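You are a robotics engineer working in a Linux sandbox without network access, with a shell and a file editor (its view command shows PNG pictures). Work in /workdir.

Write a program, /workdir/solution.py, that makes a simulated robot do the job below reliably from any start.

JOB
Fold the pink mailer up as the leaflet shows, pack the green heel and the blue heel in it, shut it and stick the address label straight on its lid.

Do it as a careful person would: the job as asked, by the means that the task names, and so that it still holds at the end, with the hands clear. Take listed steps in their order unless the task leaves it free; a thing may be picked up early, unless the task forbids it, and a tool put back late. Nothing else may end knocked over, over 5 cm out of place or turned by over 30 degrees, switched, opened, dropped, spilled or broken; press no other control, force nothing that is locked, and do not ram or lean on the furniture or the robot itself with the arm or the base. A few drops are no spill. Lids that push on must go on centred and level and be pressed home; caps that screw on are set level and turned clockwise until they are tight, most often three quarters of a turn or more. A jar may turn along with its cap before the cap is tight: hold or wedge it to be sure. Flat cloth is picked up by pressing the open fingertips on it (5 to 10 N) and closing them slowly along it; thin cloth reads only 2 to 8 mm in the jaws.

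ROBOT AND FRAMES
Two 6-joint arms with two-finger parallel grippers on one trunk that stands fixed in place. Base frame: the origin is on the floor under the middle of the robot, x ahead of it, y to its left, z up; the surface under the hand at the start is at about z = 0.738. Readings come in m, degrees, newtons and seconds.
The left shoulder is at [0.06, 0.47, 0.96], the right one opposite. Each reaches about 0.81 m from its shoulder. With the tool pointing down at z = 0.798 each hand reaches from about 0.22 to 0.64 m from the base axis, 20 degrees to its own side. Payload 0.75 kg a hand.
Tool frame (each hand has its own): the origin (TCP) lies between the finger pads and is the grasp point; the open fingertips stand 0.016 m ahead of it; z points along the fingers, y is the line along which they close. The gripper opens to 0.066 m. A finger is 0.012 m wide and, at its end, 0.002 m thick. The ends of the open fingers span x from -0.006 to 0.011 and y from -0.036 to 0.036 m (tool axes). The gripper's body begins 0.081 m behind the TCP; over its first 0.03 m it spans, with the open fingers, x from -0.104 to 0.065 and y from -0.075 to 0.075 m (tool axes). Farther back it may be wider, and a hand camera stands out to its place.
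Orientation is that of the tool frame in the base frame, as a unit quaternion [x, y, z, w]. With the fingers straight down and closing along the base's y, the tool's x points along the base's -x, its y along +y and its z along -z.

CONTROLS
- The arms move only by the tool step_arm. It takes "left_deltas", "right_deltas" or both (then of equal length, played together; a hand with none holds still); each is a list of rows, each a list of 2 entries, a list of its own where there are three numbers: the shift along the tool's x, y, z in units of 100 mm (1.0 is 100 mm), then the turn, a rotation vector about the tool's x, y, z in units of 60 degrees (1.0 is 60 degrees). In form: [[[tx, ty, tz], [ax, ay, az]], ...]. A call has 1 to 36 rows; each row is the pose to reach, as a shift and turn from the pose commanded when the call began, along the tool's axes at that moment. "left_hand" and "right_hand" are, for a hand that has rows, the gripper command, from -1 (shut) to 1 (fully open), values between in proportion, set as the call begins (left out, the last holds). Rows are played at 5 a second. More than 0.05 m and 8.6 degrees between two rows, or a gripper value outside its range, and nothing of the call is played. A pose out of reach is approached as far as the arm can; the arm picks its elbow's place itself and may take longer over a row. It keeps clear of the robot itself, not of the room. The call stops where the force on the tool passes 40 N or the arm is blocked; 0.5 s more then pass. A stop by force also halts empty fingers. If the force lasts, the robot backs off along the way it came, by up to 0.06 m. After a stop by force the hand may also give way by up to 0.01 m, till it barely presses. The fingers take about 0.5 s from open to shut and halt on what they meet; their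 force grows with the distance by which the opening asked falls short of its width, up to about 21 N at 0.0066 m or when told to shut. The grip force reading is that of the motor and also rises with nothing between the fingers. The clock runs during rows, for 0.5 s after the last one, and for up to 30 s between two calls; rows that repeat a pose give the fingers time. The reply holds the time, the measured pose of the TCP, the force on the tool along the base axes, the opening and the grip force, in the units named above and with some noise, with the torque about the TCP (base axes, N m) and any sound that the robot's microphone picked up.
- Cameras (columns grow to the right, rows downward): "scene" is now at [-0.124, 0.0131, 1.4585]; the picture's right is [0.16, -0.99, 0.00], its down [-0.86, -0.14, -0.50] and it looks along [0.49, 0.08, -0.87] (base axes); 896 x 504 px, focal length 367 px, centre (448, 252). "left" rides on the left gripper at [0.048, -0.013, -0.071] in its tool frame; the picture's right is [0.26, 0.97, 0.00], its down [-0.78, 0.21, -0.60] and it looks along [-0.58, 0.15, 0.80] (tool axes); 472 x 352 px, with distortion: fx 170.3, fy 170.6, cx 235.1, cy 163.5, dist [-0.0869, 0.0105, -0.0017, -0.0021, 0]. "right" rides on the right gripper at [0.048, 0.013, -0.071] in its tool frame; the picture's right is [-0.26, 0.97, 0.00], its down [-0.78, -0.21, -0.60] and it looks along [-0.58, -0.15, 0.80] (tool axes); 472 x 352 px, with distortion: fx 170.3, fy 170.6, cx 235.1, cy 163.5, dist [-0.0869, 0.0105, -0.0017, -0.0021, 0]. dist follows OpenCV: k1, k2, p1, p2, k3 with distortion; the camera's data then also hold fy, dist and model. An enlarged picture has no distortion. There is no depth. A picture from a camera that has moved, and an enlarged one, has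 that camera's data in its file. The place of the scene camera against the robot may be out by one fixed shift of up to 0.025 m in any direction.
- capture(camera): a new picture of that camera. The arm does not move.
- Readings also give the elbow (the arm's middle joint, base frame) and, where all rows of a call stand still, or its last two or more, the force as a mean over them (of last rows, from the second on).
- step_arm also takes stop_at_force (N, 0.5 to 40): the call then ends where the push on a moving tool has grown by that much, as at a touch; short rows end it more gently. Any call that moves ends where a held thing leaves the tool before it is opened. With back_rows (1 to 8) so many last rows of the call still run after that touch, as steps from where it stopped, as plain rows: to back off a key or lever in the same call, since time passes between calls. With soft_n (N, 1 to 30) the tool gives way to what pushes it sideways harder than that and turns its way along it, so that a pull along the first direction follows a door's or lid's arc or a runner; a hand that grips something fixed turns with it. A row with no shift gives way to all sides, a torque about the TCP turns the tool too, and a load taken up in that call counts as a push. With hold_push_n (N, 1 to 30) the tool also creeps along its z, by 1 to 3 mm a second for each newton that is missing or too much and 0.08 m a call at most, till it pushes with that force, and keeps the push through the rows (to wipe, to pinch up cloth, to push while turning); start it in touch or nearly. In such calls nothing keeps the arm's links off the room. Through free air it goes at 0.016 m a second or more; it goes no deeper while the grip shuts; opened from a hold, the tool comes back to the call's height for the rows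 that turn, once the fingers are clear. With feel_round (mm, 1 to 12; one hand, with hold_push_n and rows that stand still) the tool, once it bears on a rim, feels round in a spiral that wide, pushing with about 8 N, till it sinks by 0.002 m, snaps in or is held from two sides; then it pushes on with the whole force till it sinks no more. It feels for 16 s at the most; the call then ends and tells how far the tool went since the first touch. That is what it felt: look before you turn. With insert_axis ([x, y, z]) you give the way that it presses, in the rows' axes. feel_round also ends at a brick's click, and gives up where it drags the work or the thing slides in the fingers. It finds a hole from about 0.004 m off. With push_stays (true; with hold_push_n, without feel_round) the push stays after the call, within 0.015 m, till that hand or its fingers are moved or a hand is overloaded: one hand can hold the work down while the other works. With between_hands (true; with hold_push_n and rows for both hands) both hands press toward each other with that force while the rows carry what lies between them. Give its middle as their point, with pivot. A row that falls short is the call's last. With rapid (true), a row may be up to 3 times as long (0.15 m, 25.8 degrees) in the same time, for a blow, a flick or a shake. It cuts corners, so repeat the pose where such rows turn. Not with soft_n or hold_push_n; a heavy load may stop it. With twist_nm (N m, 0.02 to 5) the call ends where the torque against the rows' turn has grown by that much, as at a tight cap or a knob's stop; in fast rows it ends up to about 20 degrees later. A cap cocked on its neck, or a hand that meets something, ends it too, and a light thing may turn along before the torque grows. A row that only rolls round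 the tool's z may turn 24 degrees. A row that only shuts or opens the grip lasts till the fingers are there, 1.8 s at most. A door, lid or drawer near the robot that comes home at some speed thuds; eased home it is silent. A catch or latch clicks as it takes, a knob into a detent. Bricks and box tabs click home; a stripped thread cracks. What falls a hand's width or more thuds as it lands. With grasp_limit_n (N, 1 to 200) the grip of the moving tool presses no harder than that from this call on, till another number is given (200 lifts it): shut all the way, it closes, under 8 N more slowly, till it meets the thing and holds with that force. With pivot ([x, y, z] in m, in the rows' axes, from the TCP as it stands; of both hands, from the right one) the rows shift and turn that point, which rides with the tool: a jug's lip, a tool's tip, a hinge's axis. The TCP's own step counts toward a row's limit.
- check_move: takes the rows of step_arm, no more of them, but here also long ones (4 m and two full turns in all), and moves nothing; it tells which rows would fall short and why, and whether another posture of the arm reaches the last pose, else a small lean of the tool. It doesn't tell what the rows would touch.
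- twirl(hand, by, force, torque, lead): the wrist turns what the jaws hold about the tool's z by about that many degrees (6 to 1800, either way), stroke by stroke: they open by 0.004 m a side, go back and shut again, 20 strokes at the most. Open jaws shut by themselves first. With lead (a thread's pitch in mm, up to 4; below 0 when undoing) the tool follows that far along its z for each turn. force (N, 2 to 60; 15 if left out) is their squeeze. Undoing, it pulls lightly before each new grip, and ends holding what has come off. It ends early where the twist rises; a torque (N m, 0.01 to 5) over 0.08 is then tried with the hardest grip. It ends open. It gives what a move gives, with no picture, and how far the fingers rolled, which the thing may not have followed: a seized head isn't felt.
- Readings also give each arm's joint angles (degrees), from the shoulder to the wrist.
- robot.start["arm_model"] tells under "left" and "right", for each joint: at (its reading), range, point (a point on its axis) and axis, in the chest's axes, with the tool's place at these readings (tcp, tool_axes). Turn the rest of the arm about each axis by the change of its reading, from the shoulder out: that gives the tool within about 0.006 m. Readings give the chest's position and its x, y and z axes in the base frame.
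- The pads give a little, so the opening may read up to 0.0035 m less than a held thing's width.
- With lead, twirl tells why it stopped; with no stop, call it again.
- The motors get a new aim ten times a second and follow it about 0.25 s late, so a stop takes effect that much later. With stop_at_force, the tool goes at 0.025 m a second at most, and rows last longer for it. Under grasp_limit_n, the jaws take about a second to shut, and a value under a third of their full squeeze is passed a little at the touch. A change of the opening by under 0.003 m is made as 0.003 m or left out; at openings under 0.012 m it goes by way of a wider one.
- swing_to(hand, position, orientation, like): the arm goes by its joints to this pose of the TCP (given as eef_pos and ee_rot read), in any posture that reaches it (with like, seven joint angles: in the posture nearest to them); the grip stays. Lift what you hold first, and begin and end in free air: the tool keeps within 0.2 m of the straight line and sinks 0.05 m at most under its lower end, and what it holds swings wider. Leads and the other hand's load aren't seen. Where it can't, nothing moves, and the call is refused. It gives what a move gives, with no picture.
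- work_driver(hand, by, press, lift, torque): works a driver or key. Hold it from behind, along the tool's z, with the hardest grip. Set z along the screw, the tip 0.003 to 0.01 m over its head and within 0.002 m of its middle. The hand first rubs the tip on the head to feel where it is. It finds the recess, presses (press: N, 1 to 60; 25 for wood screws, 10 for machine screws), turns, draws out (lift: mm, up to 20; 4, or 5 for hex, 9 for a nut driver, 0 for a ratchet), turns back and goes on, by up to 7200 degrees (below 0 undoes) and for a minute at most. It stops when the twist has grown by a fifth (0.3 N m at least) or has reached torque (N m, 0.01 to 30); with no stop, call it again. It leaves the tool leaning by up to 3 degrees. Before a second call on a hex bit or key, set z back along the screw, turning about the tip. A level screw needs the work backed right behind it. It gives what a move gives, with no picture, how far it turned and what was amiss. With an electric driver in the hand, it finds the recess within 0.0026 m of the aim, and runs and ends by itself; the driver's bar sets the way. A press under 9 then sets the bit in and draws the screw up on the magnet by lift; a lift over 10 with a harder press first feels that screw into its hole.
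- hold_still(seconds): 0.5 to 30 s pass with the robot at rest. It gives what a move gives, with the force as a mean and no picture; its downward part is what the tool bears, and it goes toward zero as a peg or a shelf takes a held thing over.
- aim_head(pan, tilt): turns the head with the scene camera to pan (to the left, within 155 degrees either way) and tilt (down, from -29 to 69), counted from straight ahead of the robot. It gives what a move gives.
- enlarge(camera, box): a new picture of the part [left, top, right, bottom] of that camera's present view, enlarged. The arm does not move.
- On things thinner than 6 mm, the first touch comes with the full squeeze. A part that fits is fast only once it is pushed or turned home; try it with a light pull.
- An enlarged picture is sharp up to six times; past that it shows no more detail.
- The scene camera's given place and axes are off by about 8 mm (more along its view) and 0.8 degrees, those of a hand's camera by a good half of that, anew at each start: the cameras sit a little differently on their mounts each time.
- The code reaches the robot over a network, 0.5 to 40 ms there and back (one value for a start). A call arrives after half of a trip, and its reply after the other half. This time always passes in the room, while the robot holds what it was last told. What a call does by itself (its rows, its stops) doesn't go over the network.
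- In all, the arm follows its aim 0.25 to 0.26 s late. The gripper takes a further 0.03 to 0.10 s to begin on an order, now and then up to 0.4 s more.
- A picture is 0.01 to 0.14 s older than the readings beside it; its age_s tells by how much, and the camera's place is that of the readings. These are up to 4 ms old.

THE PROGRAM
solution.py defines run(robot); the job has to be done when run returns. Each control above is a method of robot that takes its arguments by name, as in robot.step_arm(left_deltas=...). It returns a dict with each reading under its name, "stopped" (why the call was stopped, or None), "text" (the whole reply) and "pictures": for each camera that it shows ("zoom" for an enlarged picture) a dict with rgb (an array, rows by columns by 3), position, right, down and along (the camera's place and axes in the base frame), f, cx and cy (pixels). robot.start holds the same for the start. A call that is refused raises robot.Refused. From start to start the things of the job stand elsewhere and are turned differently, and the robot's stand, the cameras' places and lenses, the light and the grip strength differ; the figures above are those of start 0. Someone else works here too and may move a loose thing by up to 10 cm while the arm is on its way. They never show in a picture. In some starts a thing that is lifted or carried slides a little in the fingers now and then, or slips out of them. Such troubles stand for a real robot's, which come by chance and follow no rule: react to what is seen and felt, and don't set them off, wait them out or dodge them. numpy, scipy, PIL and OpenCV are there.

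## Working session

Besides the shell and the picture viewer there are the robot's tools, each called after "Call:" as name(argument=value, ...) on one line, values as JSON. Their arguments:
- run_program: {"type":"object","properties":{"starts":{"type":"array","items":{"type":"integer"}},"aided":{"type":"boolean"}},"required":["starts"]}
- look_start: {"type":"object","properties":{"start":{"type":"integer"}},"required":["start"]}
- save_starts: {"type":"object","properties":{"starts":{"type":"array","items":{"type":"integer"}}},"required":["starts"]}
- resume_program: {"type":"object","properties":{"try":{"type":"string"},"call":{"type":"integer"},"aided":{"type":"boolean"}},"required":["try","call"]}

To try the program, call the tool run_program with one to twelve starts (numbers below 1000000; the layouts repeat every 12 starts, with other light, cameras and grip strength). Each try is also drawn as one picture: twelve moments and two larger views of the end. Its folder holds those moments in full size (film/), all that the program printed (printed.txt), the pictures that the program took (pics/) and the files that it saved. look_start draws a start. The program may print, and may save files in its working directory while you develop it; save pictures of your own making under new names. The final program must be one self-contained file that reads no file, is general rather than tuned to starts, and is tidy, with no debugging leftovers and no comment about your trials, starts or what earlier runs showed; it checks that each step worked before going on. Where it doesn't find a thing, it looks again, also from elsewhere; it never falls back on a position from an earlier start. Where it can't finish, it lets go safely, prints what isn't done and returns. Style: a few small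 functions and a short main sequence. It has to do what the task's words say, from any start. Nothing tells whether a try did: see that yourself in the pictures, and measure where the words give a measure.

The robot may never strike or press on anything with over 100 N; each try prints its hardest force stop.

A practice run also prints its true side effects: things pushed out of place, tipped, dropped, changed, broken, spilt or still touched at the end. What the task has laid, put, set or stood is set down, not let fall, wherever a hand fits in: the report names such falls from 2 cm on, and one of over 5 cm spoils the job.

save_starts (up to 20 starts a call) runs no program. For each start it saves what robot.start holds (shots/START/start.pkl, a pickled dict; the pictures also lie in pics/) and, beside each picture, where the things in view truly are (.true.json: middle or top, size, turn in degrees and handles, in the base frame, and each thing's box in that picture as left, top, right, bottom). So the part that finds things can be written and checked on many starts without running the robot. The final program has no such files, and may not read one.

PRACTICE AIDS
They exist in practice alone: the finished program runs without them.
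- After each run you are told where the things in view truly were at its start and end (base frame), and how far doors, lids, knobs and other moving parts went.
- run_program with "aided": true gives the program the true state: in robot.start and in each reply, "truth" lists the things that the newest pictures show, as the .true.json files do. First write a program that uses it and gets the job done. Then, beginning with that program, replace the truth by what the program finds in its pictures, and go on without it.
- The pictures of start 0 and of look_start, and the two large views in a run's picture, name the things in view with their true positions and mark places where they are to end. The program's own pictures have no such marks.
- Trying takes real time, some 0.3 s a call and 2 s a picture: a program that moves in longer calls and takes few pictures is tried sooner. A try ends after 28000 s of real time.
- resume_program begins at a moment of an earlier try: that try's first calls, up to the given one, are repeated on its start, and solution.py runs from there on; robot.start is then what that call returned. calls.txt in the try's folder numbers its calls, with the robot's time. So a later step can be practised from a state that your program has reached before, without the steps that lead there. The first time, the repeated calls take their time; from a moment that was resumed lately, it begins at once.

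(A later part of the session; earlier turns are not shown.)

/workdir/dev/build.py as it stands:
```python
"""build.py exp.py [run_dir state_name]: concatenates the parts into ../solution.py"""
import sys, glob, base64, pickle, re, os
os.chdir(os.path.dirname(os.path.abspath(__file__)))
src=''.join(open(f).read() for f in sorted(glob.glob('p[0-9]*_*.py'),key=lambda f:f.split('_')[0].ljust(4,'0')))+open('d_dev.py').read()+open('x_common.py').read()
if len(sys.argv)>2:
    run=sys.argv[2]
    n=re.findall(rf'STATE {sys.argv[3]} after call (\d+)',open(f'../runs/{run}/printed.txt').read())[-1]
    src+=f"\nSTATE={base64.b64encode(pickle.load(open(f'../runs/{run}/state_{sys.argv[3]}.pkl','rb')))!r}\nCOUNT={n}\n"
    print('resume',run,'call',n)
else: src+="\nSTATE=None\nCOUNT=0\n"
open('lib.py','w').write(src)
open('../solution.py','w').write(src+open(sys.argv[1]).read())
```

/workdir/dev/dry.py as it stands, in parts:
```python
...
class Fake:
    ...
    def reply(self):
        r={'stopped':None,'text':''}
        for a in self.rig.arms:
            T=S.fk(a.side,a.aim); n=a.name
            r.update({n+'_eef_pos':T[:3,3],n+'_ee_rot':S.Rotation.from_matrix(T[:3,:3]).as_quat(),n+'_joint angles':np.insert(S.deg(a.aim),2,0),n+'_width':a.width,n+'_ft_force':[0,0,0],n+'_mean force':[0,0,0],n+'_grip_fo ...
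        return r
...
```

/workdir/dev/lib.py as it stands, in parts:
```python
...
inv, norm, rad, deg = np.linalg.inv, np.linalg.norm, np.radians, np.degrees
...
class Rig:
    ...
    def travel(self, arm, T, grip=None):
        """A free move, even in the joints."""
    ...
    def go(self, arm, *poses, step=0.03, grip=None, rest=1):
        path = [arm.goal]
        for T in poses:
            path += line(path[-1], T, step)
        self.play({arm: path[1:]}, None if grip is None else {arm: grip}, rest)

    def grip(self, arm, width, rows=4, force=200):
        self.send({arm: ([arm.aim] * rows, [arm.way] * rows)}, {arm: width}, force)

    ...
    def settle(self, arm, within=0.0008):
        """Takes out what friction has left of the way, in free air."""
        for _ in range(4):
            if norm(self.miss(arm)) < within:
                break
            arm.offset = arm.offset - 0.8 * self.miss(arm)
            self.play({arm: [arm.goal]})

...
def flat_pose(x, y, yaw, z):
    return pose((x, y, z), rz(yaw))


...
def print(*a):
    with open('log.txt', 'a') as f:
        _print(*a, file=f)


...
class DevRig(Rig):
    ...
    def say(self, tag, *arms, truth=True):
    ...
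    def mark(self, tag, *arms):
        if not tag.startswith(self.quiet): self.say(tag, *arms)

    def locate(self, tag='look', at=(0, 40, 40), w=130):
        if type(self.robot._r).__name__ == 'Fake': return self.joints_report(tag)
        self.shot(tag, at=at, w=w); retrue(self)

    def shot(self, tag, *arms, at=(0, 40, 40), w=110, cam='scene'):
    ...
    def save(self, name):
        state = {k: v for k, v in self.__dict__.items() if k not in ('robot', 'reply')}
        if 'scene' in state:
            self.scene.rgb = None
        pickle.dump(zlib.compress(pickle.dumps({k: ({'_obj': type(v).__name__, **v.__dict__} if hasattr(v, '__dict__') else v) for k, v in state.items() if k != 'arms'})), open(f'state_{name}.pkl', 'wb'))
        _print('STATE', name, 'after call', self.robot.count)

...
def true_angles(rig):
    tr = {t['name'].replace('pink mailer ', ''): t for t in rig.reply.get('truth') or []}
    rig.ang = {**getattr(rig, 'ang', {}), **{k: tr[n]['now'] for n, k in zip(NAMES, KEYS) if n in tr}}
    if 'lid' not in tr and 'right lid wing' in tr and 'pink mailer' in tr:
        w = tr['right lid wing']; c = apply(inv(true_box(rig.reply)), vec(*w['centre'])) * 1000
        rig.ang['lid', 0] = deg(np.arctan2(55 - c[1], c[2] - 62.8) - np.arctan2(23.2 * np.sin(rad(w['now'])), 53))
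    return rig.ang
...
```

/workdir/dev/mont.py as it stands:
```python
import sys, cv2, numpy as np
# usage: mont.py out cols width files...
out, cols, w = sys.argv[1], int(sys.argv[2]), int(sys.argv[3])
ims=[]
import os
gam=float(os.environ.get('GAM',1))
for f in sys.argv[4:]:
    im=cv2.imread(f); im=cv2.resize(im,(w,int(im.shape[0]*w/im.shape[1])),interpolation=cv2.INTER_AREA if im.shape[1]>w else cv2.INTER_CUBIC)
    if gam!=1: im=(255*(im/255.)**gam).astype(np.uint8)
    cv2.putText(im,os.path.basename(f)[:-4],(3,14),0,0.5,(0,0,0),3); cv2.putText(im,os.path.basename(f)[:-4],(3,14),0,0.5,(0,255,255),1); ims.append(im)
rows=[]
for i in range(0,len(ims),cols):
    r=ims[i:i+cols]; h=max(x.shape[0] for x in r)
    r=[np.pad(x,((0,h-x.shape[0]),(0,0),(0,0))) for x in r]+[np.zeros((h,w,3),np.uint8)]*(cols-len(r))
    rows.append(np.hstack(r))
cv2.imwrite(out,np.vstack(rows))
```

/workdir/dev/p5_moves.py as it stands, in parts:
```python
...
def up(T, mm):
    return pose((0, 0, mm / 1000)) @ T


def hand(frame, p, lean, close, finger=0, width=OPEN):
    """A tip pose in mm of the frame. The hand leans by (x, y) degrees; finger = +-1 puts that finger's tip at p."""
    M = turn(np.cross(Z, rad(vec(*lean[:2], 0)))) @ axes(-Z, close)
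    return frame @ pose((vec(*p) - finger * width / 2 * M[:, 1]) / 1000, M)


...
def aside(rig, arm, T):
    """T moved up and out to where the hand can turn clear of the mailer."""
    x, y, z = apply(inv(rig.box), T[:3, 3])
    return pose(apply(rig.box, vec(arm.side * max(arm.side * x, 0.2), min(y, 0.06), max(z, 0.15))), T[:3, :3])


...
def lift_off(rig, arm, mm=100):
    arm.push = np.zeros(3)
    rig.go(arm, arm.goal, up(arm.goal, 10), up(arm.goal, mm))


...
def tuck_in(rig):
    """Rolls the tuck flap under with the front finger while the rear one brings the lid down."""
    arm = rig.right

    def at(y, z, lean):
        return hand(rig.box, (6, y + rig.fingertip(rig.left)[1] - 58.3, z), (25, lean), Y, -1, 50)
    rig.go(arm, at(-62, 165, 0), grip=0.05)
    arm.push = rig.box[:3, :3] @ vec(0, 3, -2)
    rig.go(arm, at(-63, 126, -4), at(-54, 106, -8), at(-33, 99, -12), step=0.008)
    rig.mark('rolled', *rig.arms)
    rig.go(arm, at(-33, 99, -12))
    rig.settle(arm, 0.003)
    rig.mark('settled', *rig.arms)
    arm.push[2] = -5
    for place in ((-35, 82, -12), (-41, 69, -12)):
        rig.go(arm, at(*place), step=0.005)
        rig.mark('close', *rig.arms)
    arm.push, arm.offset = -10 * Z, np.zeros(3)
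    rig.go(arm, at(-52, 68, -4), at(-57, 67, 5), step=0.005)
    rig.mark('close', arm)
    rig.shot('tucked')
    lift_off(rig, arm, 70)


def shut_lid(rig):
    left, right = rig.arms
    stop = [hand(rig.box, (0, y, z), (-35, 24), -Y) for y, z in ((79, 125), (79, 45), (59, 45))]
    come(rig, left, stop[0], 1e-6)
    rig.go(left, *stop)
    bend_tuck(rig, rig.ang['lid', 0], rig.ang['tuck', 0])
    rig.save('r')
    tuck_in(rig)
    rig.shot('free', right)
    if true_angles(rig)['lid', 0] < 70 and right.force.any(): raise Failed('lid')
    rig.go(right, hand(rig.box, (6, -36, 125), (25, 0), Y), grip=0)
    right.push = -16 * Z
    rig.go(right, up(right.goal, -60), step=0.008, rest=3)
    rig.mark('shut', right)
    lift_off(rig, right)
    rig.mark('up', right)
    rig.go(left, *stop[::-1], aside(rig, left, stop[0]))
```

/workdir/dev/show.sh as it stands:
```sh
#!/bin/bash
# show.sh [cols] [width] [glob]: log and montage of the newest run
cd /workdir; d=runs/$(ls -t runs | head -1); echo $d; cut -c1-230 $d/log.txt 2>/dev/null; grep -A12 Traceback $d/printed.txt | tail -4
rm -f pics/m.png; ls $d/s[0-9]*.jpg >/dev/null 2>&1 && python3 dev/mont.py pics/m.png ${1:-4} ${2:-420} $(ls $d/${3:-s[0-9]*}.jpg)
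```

View /workdir/pics/m.png

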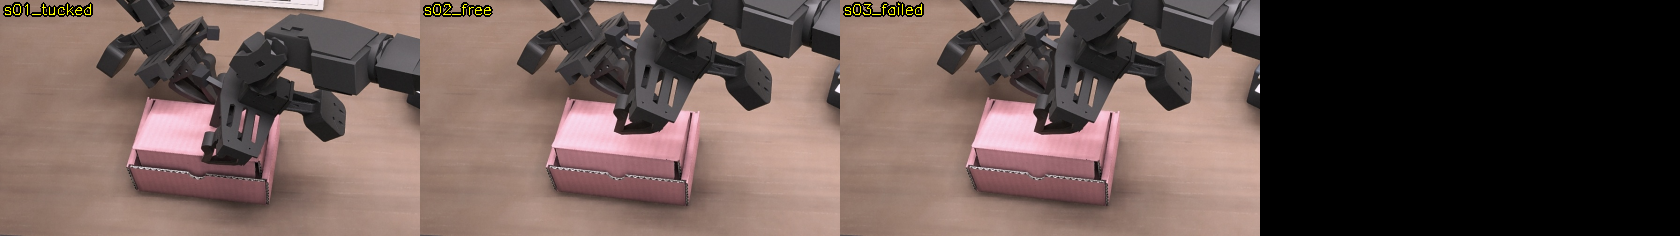

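```bash
cd /workdir/dev
python3 - <<'E'
s=open('p5_moves.py').read()
s=s.replace("""    for place in ((-35, 82, -12), (-41, 69, -12)):
        rig.go(arm, at(*place), step=0.005)
        rig.mark('close', *rig.arms)
    arm.push, arm.offset = -10 * Z, np.zeros(3)
    rig.go(arm, at(-52, 68, -4), at(-57, 67, 5), step=0.005)
    rig.mark('close', arm)
    rig.shot('tucked')
    lift_off(rig, arm, 70)
""","""    rig.go(arm, at(-37, 82, -12), at(-46, 70, -12), step=0.005)
    rig.mark('close', *rig.arms)
    arm.push, arm.offset = np.zeros(3), np.zeros(3)
    rig.go(arm, at(-52, 80, -12), at(-54, 100, -12), at(-54, 135, 0), step=0.012)
""").replace("at(-33, 99, -12)","at(-35, 99, -12)")
s=s.replace("true_angles(rig)['lid', 0] < 70 and","true_angles(rig)['tuck', 0] < 90 and")
open('p5_moves.py','w').write(s)
E
cat > e24.py <<'E'

@guarded
def run(rig, L, R):
    rig.quiet = ('rolled',)
    stop = [hand(rig.box, (0, y, z), (-35, 24), -Y) for y, z in ((79, 125), (79, 45), (59, 45))]
    tuck_in(rig); rig.say('free', R)
    rig.go(R, hand(rig.box, (6, -30, 125), (25, 0), Y), grip=0)
    rig.go(R, up(R.goal, -45), step=0.008); rig.say('half', R)
    R.push = -16 * Z
    rig.go(R, up(R.goal, -15), step=0.004, rest=3); rig.say('shut', R)
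    lift_off(rig, R); rig.say('up', R)
    rig.go(L, *stop[::-1], aside(rig, L, stop[0]))
    rig.go(R, aside(rig, R, R.goal)); rig.locate('shut'); rig.save('s')
    lab = flat_pose(.428, -.192, rad(-121), .8195)
    box = rig.box; rig.box = lab
    def at(y, z): return hand(lab, (0, y, z), (0, -45), -Y)
    def tell(t):
        rig.shot(t, R, at=(0, -10, 10), w=80); rig.shot(t, cam='right')
        print([{k: v for k, v in t.items() if k not in ('name', 'box')} for t in rig.reply.get('truth', []) if t['name'] == 'address label'])
    rig.travel(R, at(-70, 70), grip=.03)
    rig.go(R, at(-43, 20)); rig.settle(R, .001); rig.go(R, at(-23, 0), step=.006); tell('at'); rig.save('t')
    rig.grip(R, 0); tell('pinched')
    rig.go(R, at(-23, 25), step=.004); tell('peel')
    rig.go(R, at(-30, 90), step=.008); tell('up'); rig.save('u')
    rig.box = box; rig.locate('end')
E
python3 build.py e24.py 066_start3 r; python3 dry.py 10
```

```text
resume 066_start3 call 413
# shut l q3>77 |q4|<46 q5 71..90 q6 80..99 q2<47
# shut r q3>52 |q4|<20 q5 40..60 q6 141..171 q2<50
# end r q3>97 |q4|<53 q5 41..71 q6 27..138 q2<33
STATE s after call 424
STATE t after call 429
STATE u after call 438
dry ok, s 39.0
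```

Call:
resume_program(try="066_start3", call=413, aided=true)

```text
start 3: the program ran to its end; ended at 777 s after 25 calls; force stops 0; side effects: sp label is still touched; picture: runs/067_start3/film.png
truly, at the start (base frame, m): pink mailer middle [0.337, 0.037, 0.745], turned -104.0 degrees; green heel middle [0.36, 0.385, 0.753], turned -7.0 degrees; pink mailer inside top [0.341, 0.036, 0.747], turned -104.0 degrees; blue heel middle [0.531, 0.244, 0.753], turned 15.0 degrees; address label middle [0.428, -0.192, 0.819], turned -121.0 degrees; pink mailer right outer wall middle [0.308, -0.078, 0.745], turned to -0.0 degrees (shut 90.0, open 0.0); pink mailer right back ear middle [0.391, -0.089, 0.745], turned to 0.0 degrees (shut 90.0, open 0.0); pink mailer right wall top middle [0.3, -0.111, 0.745], turned to 0.0 degrees (shut 90.0, open 0.0); pink mailer back wall middle [0.419, 0.016, 0.745], turned to -0.0 degrees (shut 90.0, open 0.0); pink mailer right inner wall middle [0.292, -0.143, 0.745], turned to 0.0 degrees (shut 90.0, open 0.0); pink mailer right front ear middle [0.23, -0.048, 0.745], turned to -0.0 degrees (shut 90.0, open 0.0); pink mailer right lid wing middle [0.476, -0.101, 0.745], turned to 0.0 degrees (shut 90.0, open 0.0); pink mailer front wall middle [0.256, 0.058, 0.745], turned to 0.0 degrees (shut 90.0, open 0.0); pink mailer lid middle [0.5, -0.004, 0.745], turned to -0.0 degrees (shut 90.0, open 0.0); label feeder middle [0.469, -0.217, 0.781], turned -121.0 degrees; pink mailer left back ear middle [0.445, 0.122, 0.745], turned to 0.0 degrees (shut 90.0, open 0.0)
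truly, at the end (base frame, m): pink mailer middle [0.336, 0.125, 0.745], turned -93.0 degrees; green heel middle [0.323, 0.099, 0.756], turned 177.0 degrees; blue heel middle [0.327, 0.157, 0.756], turned 178.0 degrees; address label middle [0.416, -0.197, 0.837], turned -117.0 degrees; label feeder middle [0.455, -0.217, 0.787], turned -117.0 degrees; pink mailer left wall top middle [0.34, 0.211, 0.807], turned to 87.1 degrees (shut 90.0, open 0.0); pink mailer left outer wall middle [0.341, 0.214, 0.776], turned to 89.5 degrees (shut 90.0, open 0.0); pink mailer left lid wing middle [0.341, 0.203, 0.782], turned to 89.0 degrees (shut 90.0, open 0.0); pink mailer left inner wall middle [0.34, 0.207, 0.777], turned to 92.3 degrees (shut 90.0, open 0.0); pink mailer left front ear middle [0.31, 0.212, 0.775], turned to 89.5 degrees (shut 90.0, open 0.0); pink mailer right wall top middle [0.331, 0.04, 0.806], turned to 88.3 degrees (shut 90.0, open 0.0); pink mailer right outer wall middle [0.33, 0.037, 0.776], turned to 89.5 degrees (shut 90.0, open 0.0); pink mailer right inner wall middle [0.331, 0.044, 0.777], turned to 91.1 degrees (shut 90.0, open 0.0); pink mailer right lid wing middle [0.332, 0.048, 0.782], turned to 89.0 degrees (shut 90.0, open 0.0); pink mailer lid middle [0.336, 0.125, 0.804], turned to 91.5 degrees (shut 90.0, open 0.0); large bare heel middle [0.371, -0.399, 0.755], turned -75.0 degrees
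truly, parts that move: pink mailer right outer wall turns from 90 (shut) to 0 (open) degrees: -0 at the start, -0 to 89.5 on the way, 89.5 at the end; pink mailer right back ear turns from 90 (shut) to 0 (open) degrees: 0 at the start, 0 to 0 on the way, 0 at the end; pink mailer right wall top turns from 90 (shut) to 0 (open) degrees: 0 at the start, 0 to 88.3 on the way, 88.3 at the end; pink mailer back wall turns from 90 (shut) to 0 (open) degrees: -0 at the start, -0 to 91.3 on the way, 91.1 at the end; pink mailer right inner wall turns from 90 (shut) to 0 (open) degrees: 0 at the start, 0 to 91.1 on the way, 91.1 at the end; pink mailer right front ear turns from 90 (shut) to 0 (open) degrees: -0 at the start, -0 to 89.5 on the way, 89.5 at the end; pink mailer right lid wing turns from 90 (shut) to 0 (open) degrees: 0 at the start, 0 to 89 on the way, 89 at the end; pink mailer front wall turns from 90 (shut) to 0 (open) degrees: 0 at the start, 0 to 89.9 on the way, 89.3 at the end
STATE s after call 425
STATE t after call 430
```

```bash
cd /workdir; dev/show.sh 4 440
```

```text
runs/067_start3
settled | l (-1,62,45) m(-1,3,0) F(1,8,-3) w0.0 g25.2 | r (8,-7,104) m(1,0,0) F(9,-6,3) w49.9 g1.5 | L51 T117 lt87 | off -3.9 3.7 1.9
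close | l (-1,62,45) m(-1,3,0) F(1,7,-2) w0.0 g25.3 | r (8,-10,81) m(1,8,6) F(0,-1,9) w50.8 g3.9 | L64 T120 lt87 | off -4.0 3.8 2.2
free | r (5,-24,137) m(-1,1,2) F(10,-4,0) w49.7 g0.1 | L60 T106 lt87 | off -3.3 0.8 1.2
half | r (4,-32,84) m(-2,-2,4) F(-2,0,5) w0.0 g16.6 | L77 T100 lt87 | off -3.5 1.4 1.3
shut | r (9,-32,62) m(3,-2,-3) F(1,1,18) w0.0 g16.5 | L92 T88 lt87 | off 0.3 1.0 1.9
up | r (5,-31,165) m(-1,-1,0) F(1,0,-4) w0.0 g16.5 | L92 T88 lt87 | off -0.0 1.5 1.6
shut | L92 lt87 | off -0.1 1.7 1.6
at | r (0,-23,-1) m(0,0,-1) F(0,0,1) w29.9 g0.1 | L92 lt87 | off -224.5 -242.6 27.5
at | L92 lt87 | off -224.5 -242.6 27.5
[{'centre': [0.428, -0.192, 0.819], 'size': [0.085, 0.07, 0.0], 'yaw': -121.0, 'tilt': 0, 'foot_top_z': [0.819, 0.82]}]
pinched | r (-1,-20,8) m(-1,3,8) F(6,-4,19) w0.0 g32.0 | L92 lt87 | off -224.5 -242.6 27.5
pinched | L92 lt87 | off -224.5 -242.6 27.5
[{'centre': [0.428, -0.192, 0.827], 'size': [0.085, 0.07, 0.0], 'yaw': -121.0, 'tilt': 0, 'foot_top_z': [0.819, 0.835]}]
peel | r (2,-21,10) m(2,2,-15) F(-5,4,-16) w0.0 g31.6 | L92 lt87 | off -224.5 -242.6 27.5
peel | L92 lt87 | off -224.5 -242.6 27.5
[{'centre': [0.425, -0.194, 0.828], 'size': [0.085, 0.07, 0.0], 'yaw': -119.0, 'tilt': 0, 'foot_top_z': [0.819, 0.837]}]
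   ! stops so far: 1
   ! stopped in row 8 (right hand): the arm was blocked; the commanded pose is now the measured one
FAILED stopped in row 8 (right hand): the arm was blocked; the commanded pose is now the measured one
failed | l (-432,-277,73) m(-2,1,-1) F(0,0,0) w0.0 g25.6 | r (11,-28,21) m(11,2,-69) F(0,-4,-6) w0.0 g32.7 | L92 lt87 | off -224.5 -242.6 27.5
```

View /workdir/pics/m.png

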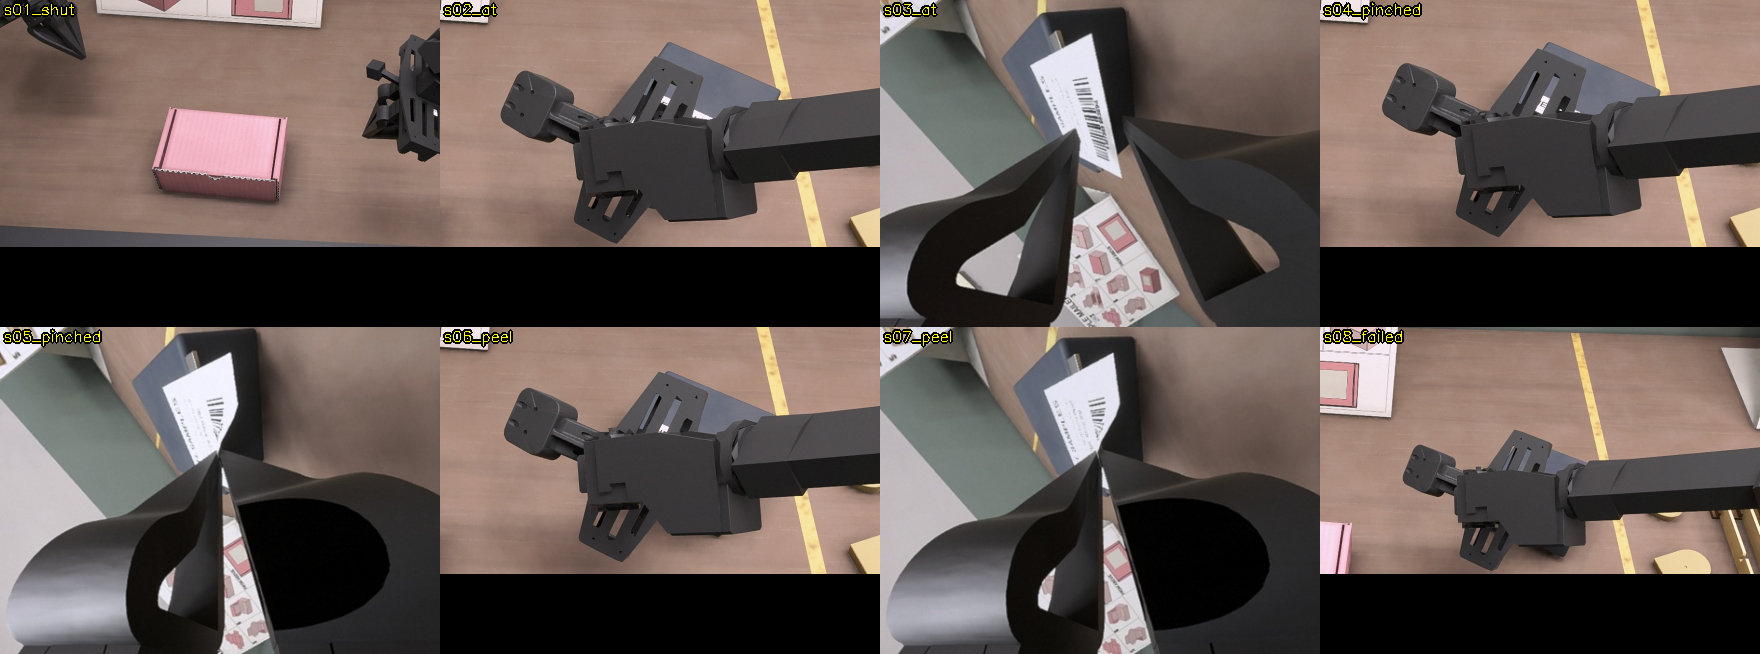

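```bash
cd /workdir && ls dev && wc -l dev/p*.py dev/d_dev.py dev/x_common.py
```

```text
004_start16.pkl
004_start3.pkl
base0.py
build.py
calfit.py
calfit2.py
clash.py
d_dev.py
dry.py
e1.py
e10.py
e11.py
e12.py
e13.py
e14.py
e15.py
e16.py
e17.py
e18.py
e19.py
e2.py
e20.py
e21.py
e22.py
e23.py
e24.py
e3.py
e4.py
e5.py
e6.py
e7.py
e8.py
e9.py
flat.py
kfit.py
kfit2.py
kfit3.py
kfit4.py
kin.py
lay.py
lib.py
mont.py
p1_math.py
p25_box.py
p2_rig.py
p3_see.py
p5_moves.py
plate.py
rect.py
s2.py
servo.py
show.sh
t1.py
t2.py
t3.py
t4.py
t5.py
tips.py
x_common.py
  142 dev/p1_math.py
   45 dev/p25_box.py
  179 dev/p2_rig.py
   96 dev/p3_see.py
  463 dev/p5_moves.py
   16 dev/plate.py
  150 dev/d_dev.py
   32 dev/x_common.py
 1123 total
```

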